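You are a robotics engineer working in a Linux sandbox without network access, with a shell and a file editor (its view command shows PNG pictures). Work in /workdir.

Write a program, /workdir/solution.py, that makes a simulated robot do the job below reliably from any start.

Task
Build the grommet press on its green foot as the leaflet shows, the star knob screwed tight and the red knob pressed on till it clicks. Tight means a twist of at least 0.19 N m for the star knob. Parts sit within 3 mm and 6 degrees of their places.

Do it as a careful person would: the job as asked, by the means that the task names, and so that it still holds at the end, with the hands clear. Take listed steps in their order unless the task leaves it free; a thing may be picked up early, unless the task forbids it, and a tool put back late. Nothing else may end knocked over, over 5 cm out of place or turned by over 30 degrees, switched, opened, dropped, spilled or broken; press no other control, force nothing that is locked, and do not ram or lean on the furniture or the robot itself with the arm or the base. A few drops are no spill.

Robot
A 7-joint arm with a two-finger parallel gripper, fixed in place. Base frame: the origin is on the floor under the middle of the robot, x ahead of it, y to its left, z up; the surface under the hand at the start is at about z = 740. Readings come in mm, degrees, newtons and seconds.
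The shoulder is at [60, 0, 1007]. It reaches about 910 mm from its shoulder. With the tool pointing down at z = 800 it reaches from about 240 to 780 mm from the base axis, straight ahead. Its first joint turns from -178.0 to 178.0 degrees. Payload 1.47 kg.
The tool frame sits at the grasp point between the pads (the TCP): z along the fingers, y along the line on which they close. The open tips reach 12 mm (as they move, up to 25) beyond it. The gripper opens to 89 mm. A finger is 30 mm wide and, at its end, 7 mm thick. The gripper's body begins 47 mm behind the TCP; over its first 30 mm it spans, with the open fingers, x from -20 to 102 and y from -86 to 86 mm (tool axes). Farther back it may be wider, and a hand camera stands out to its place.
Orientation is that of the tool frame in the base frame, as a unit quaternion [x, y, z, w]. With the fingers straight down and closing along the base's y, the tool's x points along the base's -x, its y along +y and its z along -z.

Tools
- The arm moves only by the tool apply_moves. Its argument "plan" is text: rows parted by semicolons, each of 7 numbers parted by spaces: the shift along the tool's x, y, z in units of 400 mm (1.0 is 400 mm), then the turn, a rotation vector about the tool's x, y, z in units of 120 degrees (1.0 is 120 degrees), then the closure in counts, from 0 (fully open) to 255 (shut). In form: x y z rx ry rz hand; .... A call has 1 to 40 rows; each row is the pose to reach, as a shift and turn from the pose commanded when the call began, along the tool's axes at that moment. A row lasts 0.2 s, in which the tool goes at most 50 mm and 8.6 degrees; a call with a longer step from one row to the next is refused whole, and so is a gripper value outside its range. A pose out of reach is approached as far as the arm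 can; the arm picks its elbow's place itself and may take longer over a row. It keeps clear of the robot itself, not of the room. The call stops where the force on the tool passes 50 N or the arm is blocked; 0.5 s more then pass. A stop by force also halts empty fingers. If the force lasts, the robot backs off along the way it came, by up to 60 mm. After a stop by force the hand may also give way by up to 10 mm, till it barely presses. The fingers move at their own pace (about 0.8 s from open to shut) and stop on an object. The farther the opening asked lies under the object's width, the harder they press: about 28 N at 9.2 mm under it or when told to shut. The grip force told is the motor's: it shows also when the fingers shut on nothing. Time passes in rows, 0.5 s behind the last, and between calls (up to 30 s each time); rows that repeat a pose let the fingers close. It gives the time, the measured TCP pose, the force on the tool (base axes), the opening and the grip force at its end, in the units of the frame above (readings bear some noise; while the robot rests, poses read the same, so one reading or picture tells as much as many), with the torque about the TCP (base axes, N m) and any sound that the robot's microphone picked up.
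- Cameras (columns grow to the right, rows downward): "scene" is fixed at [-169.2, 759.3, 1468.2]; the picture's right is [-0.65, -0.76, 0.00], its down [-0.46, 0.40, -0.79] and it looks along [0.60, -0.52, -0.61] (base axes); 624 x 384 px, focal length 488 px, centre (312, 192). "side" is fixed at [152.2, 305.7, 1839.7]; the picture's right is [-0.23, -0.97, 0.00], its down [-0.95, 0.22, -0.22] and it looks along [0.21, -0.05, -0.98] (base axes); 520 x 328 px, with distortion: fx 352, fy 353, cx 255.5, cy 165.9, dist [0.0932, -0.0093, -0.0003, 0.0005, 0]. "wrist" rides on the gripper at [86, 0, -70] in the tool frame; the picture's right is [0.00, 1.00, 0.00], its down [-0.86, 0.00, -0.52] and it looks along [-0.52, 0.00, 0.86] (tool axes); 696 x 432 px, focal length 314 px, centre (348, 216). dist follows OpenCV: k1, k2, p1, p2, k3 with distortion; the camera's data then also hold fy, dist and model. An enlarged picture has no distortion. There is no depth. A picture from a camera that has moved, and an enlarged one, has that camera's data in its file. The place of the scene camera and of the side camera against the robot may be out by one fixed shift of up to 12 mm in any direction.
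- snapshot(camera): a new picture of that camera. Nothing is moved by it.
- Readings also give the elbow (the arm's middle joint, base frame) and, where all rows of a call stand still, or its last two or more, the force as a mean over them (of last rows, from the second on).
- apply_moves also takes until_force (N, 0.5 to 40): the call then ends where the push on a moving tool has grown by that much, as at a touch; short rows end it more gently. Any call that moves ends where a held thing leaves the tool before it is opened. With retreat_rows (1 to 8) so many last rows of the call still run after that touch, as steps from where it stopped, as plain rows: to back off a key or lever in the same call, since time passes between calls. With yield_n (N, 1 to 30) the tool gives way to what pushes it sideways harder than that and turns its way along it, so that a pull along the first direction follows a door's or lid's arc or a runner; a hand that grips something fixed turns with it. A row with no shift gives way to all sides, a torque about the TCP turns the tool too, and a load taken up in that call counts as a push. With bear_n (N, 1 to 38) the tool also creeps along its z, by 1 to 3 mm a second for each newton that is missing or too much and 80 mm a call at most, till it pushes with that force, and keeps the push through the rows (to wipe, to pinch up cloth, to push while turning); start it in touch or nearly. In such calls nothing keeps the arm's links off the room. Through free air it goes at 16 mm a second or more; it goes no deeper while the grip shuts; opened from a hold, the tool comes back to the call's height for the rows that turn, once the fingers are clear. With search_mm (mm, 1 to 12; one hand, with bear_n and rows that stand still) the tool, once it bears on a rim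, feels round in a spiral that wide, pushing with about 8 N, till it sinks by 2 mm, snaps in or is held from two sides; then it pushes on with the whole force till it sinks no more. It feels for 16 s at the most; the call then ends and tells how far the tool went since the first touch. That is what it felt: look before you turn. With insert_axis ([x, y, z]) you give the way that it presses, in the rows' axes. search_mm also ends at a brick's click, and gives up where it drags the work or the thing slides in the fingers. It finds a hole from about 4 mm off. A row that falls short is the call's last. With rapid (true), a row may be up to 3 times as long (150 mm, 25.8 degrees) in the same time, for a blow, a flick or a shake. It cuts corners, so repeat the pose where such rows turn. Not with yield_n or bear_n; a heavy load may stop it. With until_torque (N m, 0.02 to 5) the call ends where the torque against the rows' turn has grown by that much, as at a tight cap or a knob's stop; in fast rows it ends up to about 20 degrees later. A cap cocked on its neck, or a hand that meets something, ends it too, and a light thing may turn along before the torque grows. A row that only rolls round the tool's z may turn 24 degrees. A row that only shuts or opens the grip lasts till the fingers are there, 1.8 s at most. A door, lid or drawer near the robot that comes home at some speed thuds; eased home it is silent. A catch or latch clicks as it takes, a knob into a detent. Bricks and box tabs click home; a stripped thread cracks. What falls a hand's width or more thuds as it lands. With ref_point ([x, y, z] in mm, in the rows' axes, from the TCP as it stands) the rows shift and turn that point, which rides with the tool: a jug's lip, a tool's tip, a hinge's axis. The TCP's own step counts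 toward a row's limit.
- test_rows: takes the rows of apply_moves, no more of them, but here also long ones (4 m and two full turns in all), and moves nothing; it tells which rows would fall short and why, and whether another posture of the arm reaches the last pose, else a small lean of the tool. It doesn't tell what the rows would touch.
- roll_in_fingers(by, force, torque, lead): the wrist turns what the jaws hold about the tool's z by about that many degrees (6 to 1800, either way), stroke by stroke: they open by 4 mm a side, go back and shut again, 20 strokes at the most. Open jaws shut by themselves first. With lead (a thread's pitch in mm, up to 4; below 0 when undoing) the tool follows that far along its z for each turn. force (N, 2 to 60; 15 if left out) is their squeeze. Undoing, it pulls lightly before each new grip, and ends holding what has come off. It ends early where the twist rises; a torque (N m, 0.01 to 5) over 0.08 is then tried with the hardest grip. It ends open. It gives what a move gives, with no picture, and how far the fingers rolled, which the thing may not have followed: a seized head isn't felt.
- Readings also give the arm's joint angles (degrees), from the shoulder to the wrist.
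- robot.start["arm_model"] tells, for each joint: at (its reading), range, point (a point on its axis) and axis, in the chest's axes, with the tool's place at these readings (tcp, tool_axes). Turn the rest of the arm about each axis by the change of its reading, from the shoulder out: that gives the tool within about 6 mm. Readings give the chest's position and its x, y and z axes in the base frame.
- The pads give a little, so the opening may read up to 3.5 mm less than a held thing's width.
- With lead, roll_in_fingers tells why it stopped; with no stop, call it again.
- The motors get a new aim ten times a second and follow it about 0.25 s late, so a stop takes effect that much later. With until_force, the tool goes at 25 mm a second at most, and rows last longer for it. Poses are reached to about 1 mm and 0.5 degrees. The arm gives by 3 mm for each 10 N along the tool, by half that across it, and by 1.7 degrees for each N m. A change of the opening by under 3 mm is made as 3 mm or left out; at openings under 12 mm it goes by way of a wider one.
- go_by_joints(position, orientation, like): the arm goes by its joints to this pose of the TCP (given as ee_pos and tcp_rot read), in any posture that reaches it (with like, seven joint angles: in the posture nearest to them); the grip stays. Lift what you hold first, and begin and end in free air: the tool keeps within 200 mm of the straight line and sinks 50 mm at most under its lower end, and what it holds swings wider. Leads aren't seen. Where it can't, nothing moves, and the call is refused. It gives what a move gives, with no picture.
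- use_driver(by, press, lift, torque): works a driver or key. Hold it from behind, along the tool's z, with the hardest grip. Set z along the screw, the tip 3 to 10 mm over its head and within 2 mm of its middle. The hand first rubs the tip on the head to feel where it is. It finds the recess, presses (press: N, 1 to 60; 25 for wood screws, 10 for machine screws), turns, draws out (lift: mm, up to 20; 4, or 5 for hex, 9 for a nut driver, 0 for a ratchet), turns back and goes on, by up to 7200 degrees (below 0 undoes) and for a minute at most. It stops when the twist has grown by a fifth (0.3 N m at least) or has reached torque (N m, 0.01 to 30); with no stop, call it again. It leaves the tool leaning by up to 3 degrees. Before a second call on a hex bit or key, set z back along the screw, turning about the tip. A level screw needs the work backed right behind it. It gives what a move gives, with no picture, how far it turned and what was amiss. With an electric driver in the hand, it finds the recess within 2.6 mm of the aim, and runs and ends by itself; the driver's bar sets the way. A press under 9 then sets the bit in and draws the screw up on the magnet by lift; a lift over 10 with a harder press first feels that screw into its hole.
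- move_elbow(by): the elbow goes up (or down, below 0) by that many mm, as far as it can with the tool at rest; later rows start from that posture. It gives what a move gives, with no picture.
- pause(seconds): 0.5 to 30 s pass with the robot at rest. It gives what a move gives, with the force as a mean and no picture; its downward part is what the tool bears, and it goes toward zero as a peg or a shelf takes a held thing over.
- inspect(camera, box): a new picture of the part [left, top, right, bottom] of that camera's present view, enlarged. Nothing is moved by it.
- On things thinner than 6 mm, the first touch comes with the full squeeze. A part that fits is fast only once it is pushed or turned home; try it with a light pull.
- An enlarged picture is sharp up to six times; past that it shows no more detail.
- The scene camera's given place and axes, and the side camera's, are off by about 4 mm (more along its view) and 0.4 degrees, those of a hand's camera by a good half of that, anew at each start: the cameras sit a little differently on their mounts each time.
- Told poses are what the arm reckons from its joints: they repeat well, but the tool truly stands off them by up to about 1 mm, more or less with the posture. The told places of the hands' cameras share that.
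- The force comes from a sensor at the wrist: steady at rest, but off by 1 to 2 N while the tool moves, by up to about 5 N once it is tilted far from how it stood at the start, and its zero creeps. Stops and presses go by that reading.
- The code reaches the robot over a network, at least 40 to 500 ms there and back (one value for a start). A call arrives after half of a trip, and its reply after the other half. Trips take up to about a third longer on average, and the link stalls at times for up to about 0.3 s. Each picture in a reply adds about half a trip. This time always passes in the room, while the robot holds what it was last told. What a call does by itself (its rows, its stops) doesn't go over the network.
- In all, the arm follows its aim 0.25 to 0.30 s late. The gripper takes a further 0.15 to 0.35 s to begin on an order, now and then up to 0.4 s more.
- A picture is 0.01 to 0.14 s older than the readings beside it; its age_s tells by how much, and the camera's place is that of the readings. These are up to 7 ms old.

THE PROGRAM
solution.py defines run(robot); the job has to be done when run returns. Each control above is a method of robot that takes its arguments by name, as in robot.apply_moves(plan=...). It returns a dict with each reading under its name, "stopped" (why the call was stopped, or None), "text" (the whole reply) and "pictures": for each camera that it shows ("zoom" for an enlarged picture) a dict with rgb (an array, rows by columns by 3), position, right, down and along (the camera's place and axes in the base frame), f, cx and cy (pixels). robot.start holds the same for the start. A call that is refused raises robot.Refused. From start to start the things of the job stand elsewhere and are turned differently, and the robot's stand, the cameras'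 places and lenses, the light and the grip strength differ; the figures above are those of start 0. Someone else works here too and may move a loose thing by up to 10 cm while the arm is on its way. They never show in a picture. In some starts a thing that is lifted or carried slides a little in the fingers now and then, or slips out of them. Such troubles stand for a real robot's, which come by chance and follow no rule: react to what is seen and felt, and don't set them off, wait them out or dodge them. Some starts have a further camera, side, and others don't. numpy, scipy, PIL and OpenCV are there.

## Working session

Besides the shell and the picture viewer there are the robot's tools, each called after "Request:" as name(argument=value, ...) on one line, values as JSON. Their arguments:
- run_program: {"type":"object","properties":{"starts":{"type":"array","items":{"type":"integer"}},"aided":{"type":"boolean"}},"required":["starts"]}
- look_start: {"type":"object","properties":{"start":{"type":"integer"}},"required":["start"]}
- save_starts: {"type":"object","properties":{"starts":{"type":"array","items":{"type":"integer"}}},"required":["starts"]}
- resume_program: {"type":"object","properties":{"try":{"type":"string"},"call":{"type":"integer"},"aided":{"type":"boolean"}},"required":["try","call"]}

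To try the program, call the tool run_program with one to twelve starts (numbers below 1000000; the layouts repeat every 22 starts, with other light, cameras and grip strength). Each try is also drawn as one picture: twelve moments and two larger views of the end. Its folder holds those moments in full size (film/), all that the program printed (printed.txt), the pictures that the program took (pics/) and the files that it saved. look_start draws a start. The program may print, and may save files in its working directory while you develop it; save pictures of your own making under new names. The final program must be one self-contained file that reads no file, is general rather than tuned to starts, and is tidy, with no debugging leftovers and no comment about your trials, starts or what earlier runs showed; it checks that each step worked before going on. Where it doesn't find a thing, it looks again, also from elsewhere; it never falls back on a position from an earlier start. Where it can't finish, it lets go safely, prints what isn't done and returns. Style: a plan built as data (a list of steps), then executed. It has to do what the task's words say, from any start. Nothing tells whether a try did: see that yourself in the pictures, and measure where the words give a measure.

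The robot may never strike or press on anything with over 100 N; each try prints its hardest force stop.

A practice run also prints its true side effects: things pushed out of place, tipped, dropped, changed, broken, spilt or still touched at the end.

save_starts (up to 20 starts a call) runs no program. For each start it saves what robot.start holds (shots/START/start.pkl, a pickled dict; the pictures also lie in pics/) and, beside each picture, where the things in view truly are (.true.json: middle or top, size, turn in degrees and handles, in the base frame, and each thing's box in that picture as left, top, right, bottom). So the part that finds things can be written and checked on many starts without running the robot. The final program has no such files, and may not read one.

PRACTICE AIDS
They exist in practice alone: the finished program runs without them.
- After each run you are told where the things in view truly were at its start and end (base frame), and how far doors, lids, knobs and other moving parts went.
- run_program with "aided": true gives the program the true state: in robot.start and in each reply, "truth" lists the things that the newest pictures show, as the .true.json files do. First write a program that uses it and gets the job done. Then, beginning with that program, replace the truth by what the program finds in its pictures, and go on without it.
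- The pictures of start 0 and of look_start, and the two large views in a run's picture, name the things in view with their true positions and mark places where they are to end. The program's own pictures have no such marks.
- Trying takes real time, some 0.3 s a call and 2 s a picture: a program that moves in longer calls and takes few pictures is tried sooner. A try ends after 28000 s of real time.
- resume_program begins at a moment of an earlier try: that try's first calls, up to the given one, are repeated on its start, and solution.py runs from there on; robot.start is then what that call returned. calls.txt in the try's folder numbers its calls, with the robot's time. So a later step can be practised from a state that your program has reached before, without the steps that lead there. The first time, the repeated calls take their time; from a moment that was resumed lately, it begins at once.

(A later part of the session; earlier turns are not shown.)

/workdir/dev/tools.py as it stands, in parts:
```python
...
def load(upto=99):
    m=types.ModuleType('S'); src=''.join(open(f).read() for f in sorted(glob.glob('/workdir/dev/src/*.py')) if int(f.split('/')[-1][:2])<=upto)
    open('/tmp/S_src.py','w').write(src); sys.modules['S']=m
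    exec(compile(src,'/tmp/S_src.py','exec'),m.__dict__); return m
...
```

```bash
cd /workdir; cat dev/src/40_arm.py dev/src/50_bench.py dev/note.py dev/collect.py dev/tools.py dev/t6.py
```

```text
# ---------------------------------------------------------------- the arm

class Trouble(Exception):
    """A step didn't work out."""


def tool_pose(at, yaw, lean=(0, 0, 0)):
    """The tool pointing down with its camera on the side `yaw`, then leant by a level rotation vector."""
    return frame(at, lean) @ frame(turn=(0, 0, yaw)) @ frame(turn=(180, 0, 0))


def yaw_and_lean(pose):
    axis = np.cross(-UP, pose[:3, 2])
    lean = unit(axis) * np.degrees(np.arctan2(np.linalg.norm(axis), -pose[2, 2]))
    return yaw_of(frame(turn=-lean) @ pose), lean


def blend(start, end, share):
    change = inverse(start) @ end
    return start @ frame(share * change[:3, 3], share * turn_of(change))


class Arm:
    """Moves the tool by poses in the base frame, and knows what it can reach."""

    ROLL_LIMIT = 172.0

    def __init__(self, robot):
        self.robot, self.reading, self.closure = robot, robot.start, 0
        model = robot.start["arm_model"]
        points, along = np.array(model["point"]), np.array(model["axis"][6])
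        self.shoulder = points[1] + robot.start["chest position"]
        self.stretch = np.linalg.norm(points[3] - points[1]) + np.linalg.norm(points[5] - points[3])
        self.hand_length = (model["tcp"] - points[5]) @ along
        self.wrist_offset = np.linalg.norm(np.cross(model["tcp"] - points[5], along))

    @property
    def pose(self):
        return frame(self.reading["ee_pos"], Rotation.from_quat(self.reading["tcp_rot"]).as_rotvec(degrees=True))

    @property
    def opening(self):
        return self.reading["opening"]

    def bearing(self, point):
        return np.degrees(np.arctan2(*(point - self.shoulder)[1::-1]))

    def roll(self, pose):
        """The tool's yaw against the arm's bearing, which the last joint has to give."""
        return wrap(yaw_and_lean(pose)[0] - self.bearing(pose[:3, 3] - self.hand_length * pose[:3, 2]))

    def slack(self, pose):
        """How far the arm is from being stretched, or from being folded, at this pose."""
        way = pose[:3, 3] - self.hand_length * pose[:3, 2] - self.shoulder
        along = way @ pose[:3, 2]
        across = np.sqrt(max(way @ way - along ** 2, 0)) - self.wrist_offset
        return min(self.stretch - np.hypot(along, across), np.hypot(*way[:2]) - 190)

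    def within_reach(self, pose, slack=15.0):
        """The pose, drawn level towards the shoulder as far as it needs to be."""
        while self.slack(pose) < slack and np.hypot(*(pose[:3, 3] - self.shoulder)[:2]) > 400:
            pose = shifted(pose, 4 * unit((self.shoulder - pose[:3, 3]) * [1, 1, 0]))
        return pose

    def sweep(self, start, end):
        """Poses from start to end that turn the way round which the last joint allows."""
        first = self.roll(start)
        if np.allclose(start, self.pose):
            joint = -self.reading["joint angles"][6]
            first = joint + wrap(first - joint)
        leans = yaw_and_lean(start)[1], yaw_and_lean(end)[1]
        turn = self.roll(end) - first
        count = int(max(np.linalg.norm(end[:3, 3] - start[:3, 3]) / 30, abs(turn) / 12)) + 1
        poses = []
        for share in np.arange(1, count) / count:
            at, lean = start[:3, 3] + share * (end[:3, 3] - start[:3, 3]), leans[0] + share * (leans[1] - leans[0])
            flange = at - self.hand_length * tool_pose(at, 0, lean)[:3, 2]
            poses.append(self.within_reach(tool_pose(at, first + share * turn + self.bearing(flange), lean), 8))
        return poses + [end]

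    def plan(self, poses):
        """The rows that take the tool through these poses."""
        changes = [inverse(self.pose) @ pose for pose in poses]
        return "; ".join(" ".join(f"{value:.6f}" for value in (*change[:3, 3] / 400, *turn_of(change) / 120))
                         + f" {self.closure}" for change in changes)

    def call(self, control, **arguments):
        self.reading = getattr(self.robot, control)(**arguments)
        return self.reading

    def steps(self, poses, step, turn):
        """The way through the poses, cut into rows of at most `step` mm and `turn` degrees."""
        rows, last = [], self.pose
        for pose in poses:
            change = inverse(last) @ pose
            count = int(max(np.linalg.norm(change[:3, 3]) / step, np.linalg.norm(turn_of(change)) / turn)) + 1
            rows += [blend(last, pose, (index + 1) / count) for index in range(count)]
            last = pose
        return rows

    def move(self, *poses, step=40.0):
        """Goes through the poses in free air."""
        rows = self.steps(poses, step, 8.0)
        while rows:
            turns = [np.linalg.norm(turn_of(inverse(self.pose) @ row)) for row in rows[:38]]
            count = next((index for index, turn in enumerate(turns) if turn > 165), len(turns))
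            now, rows = rows[:count], rows[count:]
            stopped = self.call("apply_moves", plan=self.plan(now + now[-1:]))["stopped"]
            if stopped:
                raise Trouble(f"the arm stopped on its way: {stopped}")
            if rows:
                rows = self.steps(rows, step + 5, 8.4)
        miss = inverse(poses[-1]) @ self.pose
        if np.linalg.norm(miss[:3, 3]) > 15 or np.linalg.norm(turn_of(miss)) > 4:
            raise Trouble("the arm didn't reach its pose")

    def settle(self, pose, within=0.3):
        """Goes to a pose nearby, and corrects what it falls short by."""
        for _ in range(4):
            self.move(pose, step=20.0)
            miss = inverse(pose) @ self.pose
            if np.linalg.norm(miss[:2, 3]) < within and np.linalg.norm(turn_of(miss)) < 0.3:
                break

    def feel(self, pose, force, step=5.0):
        """Goes slowly towards the pose; tells whether it met something first."""
        return bool(self.call("apply_moves", plan=self.plan(self.steps([pose], step, 2.0)[:40]), until_force=force)["stopped"])

    def grip(self, opening):
        """Drives the fingers to an opening; 0 shuts them on what lies between them."""
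        self.closure = int(round(255 * (1 - np.clip(opening / Hand.WIDEST, 0, 1))))
        self.call("apply_moves", plan=self.plan([self.pose] * 3))
        return self.opening


# ---------------------------------------------------------------- looking with the hand's camera

class Eye:
    """The camera on the hand."""

    def __init__(self, arm):
        self.arm, self.mount = arm, np.eye(4)
        self.whole = View(arm.robot.start["pictures"]["wrist"])
        self.seat = inverse(arm.pose) @ self.whole.told

    def look(self, point=None, radius=None):
        """A picture of all it sees, or enlarged to this radius round a point; the fingers are left out."""
        if point is None:
            picture = self.arm.robot.snapshot(camera="wrist")["pictures"]["wrist"]
        else:
            self.whole.pose = self.arm.pose @ self.seat @ self.mount
            size = np.array(self.whole.free.shape[::-1])
            half = np.clip(radius * self.whole.scale(point) / size[1], 1 / 12, 1 / 2) * size
            middle = np.clip(self.whole.project(point), half, size - half)
            box = [int(round(value)) for value in (*(middle - half), *(middle + half))]
            picture = self.arm.robot.inspect(camera="wrist", box=box)["pictures"]["zoom"]
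        view = View(picture, self.mount)
        view.cover(Hand(self.arm.opening), self.arm.pose)
        return view

    def station(self, at, facing):
        """A tool pose in reach that puts the camera about there, facing about that way."""
        roll = np.clip(wrap(facing + 180 - self.arm.bearing(at)), -155, 155)
        pose = tool_pose(at, roll + self.arm.bearing(at))
        return self.arm.within_reach(shifted(pose, at - apply(pose, self.seat[:3, 3])), 25)


class Bench:
    """Knows where the things stand."""

    # Camera places over the foot: along it, behind it, and the way to face (0 is towards its back).
    STATIONS = ((90, -40, 90), (150, -200, -35), (-150, -200, 35), (-90, -40, -90))
    OVERHEAD = TABLE + 410

    def __init__(self, arm, eye):
        self.arm, self.eye = arm, eye
        self.poses = {}

    def go_high(self, pose):
        self.arm.move(*self.arm.sweep(self.arm.pose, pose))

    def find_foot(self):
        """Finds the foot from afar, then goes over it and tells it from its picture in the leaflet."""
        start, ahead = self.arm.robot.start, np.append(520 * unit(self.arm.pose[:2, 3]), TABLE)
        views = [View(start["pictures"]["wrist"]), View(start["pictures"]["scene"])]
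        views[0].cover(Hand(self.arm.opening), self.arm.pose)
        guesses = [guess for some in (views, views[:1], views[1:])
                   for guess in Chart(some, ahead, 560).guesses(FOOT, "green", frame(-FOOT.middle * [1, 1, 0]), 180, 2)]
        for _, guess in sorted(guesses, key=lambda guess: -guess[0]):
            middle = apply(guess, FOOT.middle)
            self.go_high(self.eye.station(np.append(middle[:2] * 0.75, self.OVERHEAD), self.arm.bearing(middle)))
            view = self.eye.look()
            for _, near in Chart([view], middle, 200).guesses(FOOT, "green", frame(-FOOT.middle * [1, 1, 0]), 180, 2):
                close = self.eye.look(apply(near, FOOT.middle), 110)
                ways = [nudged(FOOT, near, np.array([0, 0, 0, 0, 0, turn])) for turn in (0, 180)]
                ways = [refine(FOOT, search(FOOT, pose, [close], (8, 8, 0, 0, 0, 7), 1.5), [close], (2, 2, 3, 0, 0, 2),
                               (3, 2, 1.2, 0.8)) for pose in ways]
                scores = [edge_score(FOOT, pose, [close], 0.4) for pose in ways]
                note("foot", scores)
                if max(scores) > 0.4:
                    best = ways[np.argmax(scores)]
                    self.poses["foot"] = standing(*best[:2, 3], yaw_of(best))
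                    return
        raise Trouble("the foot wasn't found")

    def calibrate(self):
        """Views the foot from four sides, and fits its place together with the camera's mount."""
        foot, views, seen = self.poses["foot"], [], []
        middle = apply(foot, FOOT.middle)
        side = np.sign(self.arm.roll(self.arm.pose))
        for roll, height in ((135, 235), (45, 200), (-45, 235), (-135, 200)):
            self.go_high(tool_pose((*middle[:2], TABLE + height), side * roll + self.arm.bearing(middle)))
            views.append(self.eye.look(middle + 15 * UP, 70))
            pose = search(FOOT, foot, views[-1:], (9, 9, 0, 0, 0, 0), 1.0)
            seen.append(refine(FOOT, pose, views[-1:], (3, 3, 4, 0, 0, 2), (2.5, 2, 1.5, 1, 0.6, 0.4)))
        foot = standing(*np.mean(seen, axis=0)[:2, 3], yaw_of(np.mean(seen, axis=0)))
        shift = np.mean([(foot - pose)[:3, 3] @ view.pose[:3, :3] for view, pose in zip(views, seen)], axis=0)
        for view in views:
            view.pose = view.pose @ frame(shift)
        self.poses["foot"] = refine(FOOT, foot, views, (1, 1, 0, 0, 0, 1), mount_spread=(1, 1, 1, 0.15, 0.15, 0.15))
        self.eye.mount = inverse(views[0].told) @ views[0].pose
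        note("calibrate", self.poses["foot"][:3, 3], yaw_of(self.poses["foot"]), self.eye.mount[:3, 3], turn_of(self.eye.mount),
             [edge_score(FOOT, self.poses["foot"], [view], 0.25) for view in views], [(foot - pose)[:3, 3] for pose in seen])
        if edge_score(FOOT, self.poses["foot"], views, 0.25) < 0.35:
            raise Trouble("the foot's edges didn't fit")

    @property
    def site(self):
        """The frame under the foot's middle whose x points to the foot's back, away from the robot."""
        foot = self.poses["foot"]
        middle = apply(foot, FOOT.middle)
        return standing(*middle[:2], yaw_of(foot) + 90 * np.sign(foot[:3, 1] @ (middle - self.arm.shoulder)))

    def overviews(self):
        stations = [self.eye.station(apply(self.site, (behind, along, self.OVERHEAD - TABLE)), yaw_of(self.site) + facing)
                    for along, behind, facing in self.STATIONS]
        views = []
        for pose in sorted(stations, key=lambda pose: -self.arm.roll(pose) * np.sign(self.arm.roll(self.arm.pose))):
            self.go_high(pose)
            views.append(self.eye.look())
        return views


np.set_printoptions(precision=2, suppress=True, linewidth=200)
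def note(*a):
    def f(x):
        if isinstance(x, (float, np.floating)): return '%.2f' % x
        if isinstance(x, (list, tuple)): return '[' + ' '.join(f(y) for y in x) + ']'
        return str(x)
    print('#', *[f(x) for x in a], flush=True)
import pickle
def pack(v): return dict(png=cv2.imencode('.png',v.rgb)[1], pose=v.pose, f=v.f, centre=v.centre, free=cv2.imencode('.png',v.free)[1])
def run(robot):
    arm=Arm(robot); eye=Eye(arm); b=Bench(arm,eye)
    b.find_foot(); b.calibrate()
    vs=b.overviews()
    T={t['name']:t for t in robot.start['truth']}
    for cam in ('scene',): T.update({t['name']:t for t in robot.snapshot(camera=cam)['truth']})
    T.update({t['name']:t for t in arm.reading.get('truth',[])})
    note(arm.reading['joint angles'])
    pickle.dump(dict(views=[pack(v) for v in vs],foot=b.poses['foot'],site=b.site,truth=T,mount=eye.mount,scene=robot.start['pictures']['scene']),open('survey.pkl','wb'))
import sys, glob, pickle, types, numpy as np, cv2
def load(upto=99):
    m=types.ModuleType('S'); src=''.join(open(f).read() for f in sorted(glob.glob('/workdir/dev/src/*.py')) if int(f.split('/')[-1][:2])<=upto)
    open('/tmp/S_src.py','w').write(src); sys.modules['S']=m
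    exec(compile(src,'/tmp/S_src.py','exec'),m.__dict__); return m
def draw(view,items,scale=1.0,cols=((0,255,255),(255,0,255),(255,128,0),(0,255,0),(0,0,255),(255,255,0),(255,255,255)),gamma=0.8):
    im=(255*(view.rgb[:,:,::-1]/255.)**gamma).astype(np.uint8)
    im=cv2.resize(im,None,fx=scale,fy=scale,interpolation=cv2.INTER_CUBIC)
    for i,(sh,pose) in enumerate(items):
        _,px,_=view.edges(sh,pose)
        for u in px: cv2.circle(im,tuple(np.round(((u+.5)*scale-.5)*8).astype(int)),7,cols[i%len(cols)],-1,cv2.LINE_AA,3)
    return im
def sheet(ims,cols,path,size=None):
    if size: ims=[cv2.resize(i,size,interpolation=cv2.INTER_AREA) for i in ims]
    while len(ims)%cols: ims=ims+[np.zeros_like(ims[0])]
    cv2.imwrite(path,np.vstack([np.hstack(ims[i:i+cols]) for i in range(0,len(ims),cols)]))
def unpack(S,d):
    P=d['pose']; v=S.View(dict(rgb=cv2.imdecode(d['png'],1),f=d['f'],cx=d['centre'][0]+.5,cy=d['centre'][1]+.5,position=P[:3,3],right=P[:3,0],down=P[:3,1],along=P[:3,2]))
    v.free=cv2.imdecode(d['free'],0); return v
from tools import *
import time
S=load(50); from S import *
exec(open('note.py').read()); S.note=note
import glob
for f in sorted(glob.glob('/workdir/runs/007_start*/survey.pkl'),key=lambda s:int(s.split('start')[1].split('/')[0])):
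    d=pickle.load(open(f,'rb')); vs=[unpack(S,v) for v in d['views']]; T=d['truth']; site=d['site']; t0=time.time()
    print(f.split('/')[3]); ch=Chart(vs,site[:3,3],620); L=ch.leaflet(site)
    sc=[]
    for lean in (.48,.5,.53,.56,.58,.6):
        sh=Shape(Body("box", [(1, 0), (1, 265)], longer=209, lean=lean)); sc.append(edge_score(sh,refine(sh,L,vs,(4,4,0,0,0,1),(4,3,2)),vs,1))
    note('leaflet',apply(L,[0,96.5,0]),yaw_of(L),T.get('leaflet',{}).get('centre'),sc)
    def allowed(c):
        s=apply(inverse(site),c); l=apply(inverse(L),c)
        return (np.abs(s[...,0])<290)&(np.abs(s[...,1])<620)&~((np.abs(l[...,0])<210)&(l[...,1]>0))
    ch.cover(FOOT,d['foot'])
    for n,sh,tint,per in (('die holder',HOLDER,'wood',180),('palm knob',PALM,'red',0),('press head',HEAD,'green',180),('square riser',RISER,'black',90),('star knob',STAR,'black',60),('return spring',SPRING,'steel',0)):
        if n=='return spring': ch.cover(LEAFLET,L)
        g=ch.guesses(sh,tint,frame(-sh.middle*[1,1,0]),per,4,allowed)
        if n=='press head': g+=[(s,nudged(sh,p,np.array([0,0,0,0,0,180.]))) for s,p in g]
        r=[]
        for s,p in g:
            p=ch.fitted(sh,p,per); r.append((s,edge_score(sh,p,vs,.8),ch.likeness(sh,p,tint),p))
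        r.sort(key=lambda x:-x[0]-x[1]); p=r[0][3]
        c=T[n]['centre'] if n in T else (np.array(T['brass die']['centre'])+T['steel ram']['centre'])/2
        y=T[n if n in T else 'brass die']['yaw']+(180 if n=='press head' else 0)
        note('  ',n[:8],apply(p,sh.middle)[:2]-c[:2],wrap(yaw_of(p)-y,360 if n=='press head' else per) if per else 0,[x[:3] for x in r[:3]])
        if n=='die holder':
            e=[apply(p,(x,0,0)) for x in(-30,30)]; e.sort(key=lambda q:np.linalg.norm(q[:2]-T['brass die']['centre'][:2]))
            note('     die',[(ch.likeness(DIE,standing(*q[:2],0,22),'brass'),edge_score(DIE,standing(*q[:2],0,22),vs,.8),edge_score(RAM,standing(*q[:2],0,5),vs,.8)) for q in e])
            ch.cover(RAM,standing(*e[1][:2],0,5))
        ch.cover(sh,p)
    print('   time %.1f'%(time.time()-t0))
```

View /workdir/start0/pics/000_scene.png

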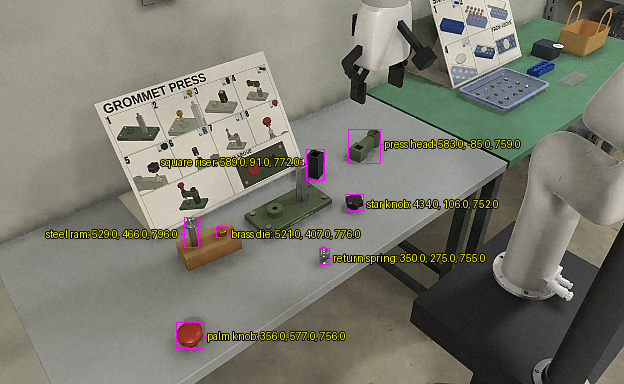

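```bash
cd /workdir; ls runs/004_start0 runs/004_start0/pics runs/007_start0 runs/007_start0/pics tmp; cat runs/007_start0/calls.txt | cut -c1-200; python3 -c "
import pickle
d=pickle.load(open('runs/007_start0/survey.pkl','rb'))
for k,v in d['truth'].items(): print(k,v)
"
```

```text
runs/004_start0:
calls.txt
film
film.png
out.pkl
pics
printed.txt
solution.py

runs/004_start0/pics:
000_scene.json
000_scene.png
000_side.json
000_side.png
000_wrist.json
000_wrist.png
001_zoom.json
001_zoom.png
002_zoom.json
002_zoom.png
003_zoom.json
003_zoom.png
004_zoom.json
004_zoom.png
005_zoom.json
005_zoom.png
006_zoom.json
006_zoom.png
007_zoom.json
007_zoom.png
008_zoom.json
008_zoom.png
009_zoom.json
009_zoom.png
010_zoom.json
010_zoom.png
015_wrist.json
015_wrist.png
016_zoom.json
016_zoom.png
021_wrist.json
021_wrist.png
023_zoom.json
023_zoom.png
028_wrist.json
028_wrist.png
029_zoom.json
029_zoom.png
034_wrist.json
034_wrist.png
035_zoom.json
035_zoom.png
040_wrist.json
040_wrist.png
041_zoom.json
041_zoom.png
046_wrist.json
046_wrist.png
047_zoom.json
047_zoom.png
052_wrist.json
052_wrist.png
053_zoom.json
053_zoom.png
058_wrist.json
058_wrist.png
059_zoom.json
059_zoom.png
064_wrist.json
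064_wrist.png
065_zoom.json
065_zoom.png
070_wrist.json
070_wrist.png
071_zoom.json
071_zoom.png
076_wrist.json
076_wrist.png
077_zoom.json
077_zoom.png
082_wrist.json
082_wrist.png
083_zoom.json
083_zoom.png
088_wrist.json
088_wrist.png
089_zoom.json
089_zoom.png
094_wrist.json
094_wrist.png
095_zoom.json
095_zoom.png
100_wrist.json
100_wrist.png
101_zoom.json
101_zoom.png
106_wrist.json
106_wrist.png
107_zoom.json
107_zoom.png
112_wrist.json
112_wrist.png
113_zoom.json
113_zoom.png
118_wrist.json
118_wrist.png
119_zoom.json
119_zoom.png
124_wrist.json
124_wrist.png
125_zoom.json
125_zoom.png
129_wrist.json
129_wrist.png
130_zoom.json
130_zoom.png

runs/007_start0:
calls.txt
film
film.png
pics
printed.txt
solution.py
survey.pkl

runs/007_start0/pics:
000_scene.json
000_scene.png
000_side.json
000_side.png
000_wrist.json
000_wrist.png
002_wrist.json
002_wrist.png
003_zoom.json
003_zoom.png
006_zoom.json
006_zoom.png
008_zoom.json
008_zoom.png
011_zoom.json
011_zoom.png
014_zoom.json
014_zoom.png
016_wrist.json
016_wrist.png
019_wrist.json
019_wrist.png
023_wrist.json
023_wrist.png
026_wrist.json
026_wrist.png
027_scene.json
027_scene.png

tmp:
M0.npy
a.png
p0.png
p3.png
p6.png
p9.png
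scene.png
side.png
t6.txt
wrist.png
1 2.2 s apply_moves
2 2.6 s snapshot
3 3.1 s inspect
4 5.6 s apply_moves
5 5.9 s inspect
6 10.5 s apply_moves
7 10.8 s inspect
8 15.4 s apply_moves
9 15.8 s inspect
10 20.3 s apply_moves
11 20.6 s inspect
12 24.1 s apply_moves
13 24.6 s snapshot
14 27.8 s apply_moves
15 28.1 s snapshot
16 36.1 s apply_moves
17 38.0 s apply_moves
18 38.4 s snapshot
19 41.8 s apply_moves
20 42.1 s snapshot
21 42.6 s snapshot
brass die {'name': 'brass die', 'centre': [521.0, 407.0, 776.0], 'size': [22.0, 22.0, 29.0], 'yaw': -98.0, 'tilt': 0, 'foot_top_z': [762.0, 791.0]}
square riser {'name': 'square riser', 'centre': [589.0, 91.0, 772.0], 'size': [32.0, 32.0, 64.0], 'yaw': 113.0, 'tilt': 0, 'foot_top_z': [740.0, 804.0]}
press head {'name': 'press head', 'centre': [583.0, -85.0, 759.0], 'size': [116.0, 36.0, 39.0], 'yaw': 104.0, 'tilt': 0, 'foot_top_z': [740.0, 779.0]}
return spring {'name': 'return spring', 'centre': [350.0, 275.0, 755.0], 'size': [21.0, 20.0, 30.0], 'yaw': -145.0, 'tilt': 0, 'foot_top_z': [740.0, 770.0]}
steel ram {'name': 'steel ram', 'centre': [529.0, 466.0, 796.0], 'size': [24.0, 24.0, 102.0], 'yaw': -98.0, 'tilt': 0, 'foot_top_z': [745.0, 847.0]}
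star knob {'name': 'star knob', 'centre': [434.0, 106.0, 752.0], 'size': [42.0, 36.0, 24.0], 'yaw': 88.0, 'tilt': 0, 'foot_top_z': [740.0, 764.0]}
palm knob {'name': 'palm knob', 'centre': [356.0, 577.0, 756.0], 'size': [44.0, 44.0, 33.0], 'yaw': -90.0, 'tilt': 0, 'foot_top_z': [740.0, 773.0]}
die holder {'name': 'die holder', 'centre': [525.0, 436.0, 758.0], 'size': [120.0, 56.0, 36.0], 'yaw': -98.0, 'tilt': 0, 'foot_top_z': [740.0, 776.0]}
leaflet {'name': 'leaflet', 'centre': [732.0, 298.0, 873.0], 'size': [420.0, 193.0, 265.0], 'yaw': -90.0, 'tilt': 0, 'foot_top_z': [740.0, 1005.0]}
```

```bash
cd /workdir; python3 -c "
import cv2,glob,numpy as np
fs=sorted(glob.glob('runs/004_start0/pics/*_zoom.png'))
ims=[cv2.resize(cv2.imread(f),(348,216),interpolation=cv2.INTER_AREA) for f in fs[10:]]
while len(ims)%4: ims.append(np.zeros_like(ims[0]))
cv2.imwrite('tmp/a.png',np.vstack([np.hstack(ims[i:i+4]) for i in range(0,len(ims),4)]))
ims=[cv2.resize(cv2.imread(f),(464,288),interpolation=cv2.INTER_AREA) for f in fs[:10]]
while len(ims)%3: ims.append(np.zeros_like(ims[0]))
cv2.imwrite('tmp/b.png',np.vstack([np.hstack(ims[i:i+3]) for i in range(0,len(ims),3)]))
"
```

```text
(no output)
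```

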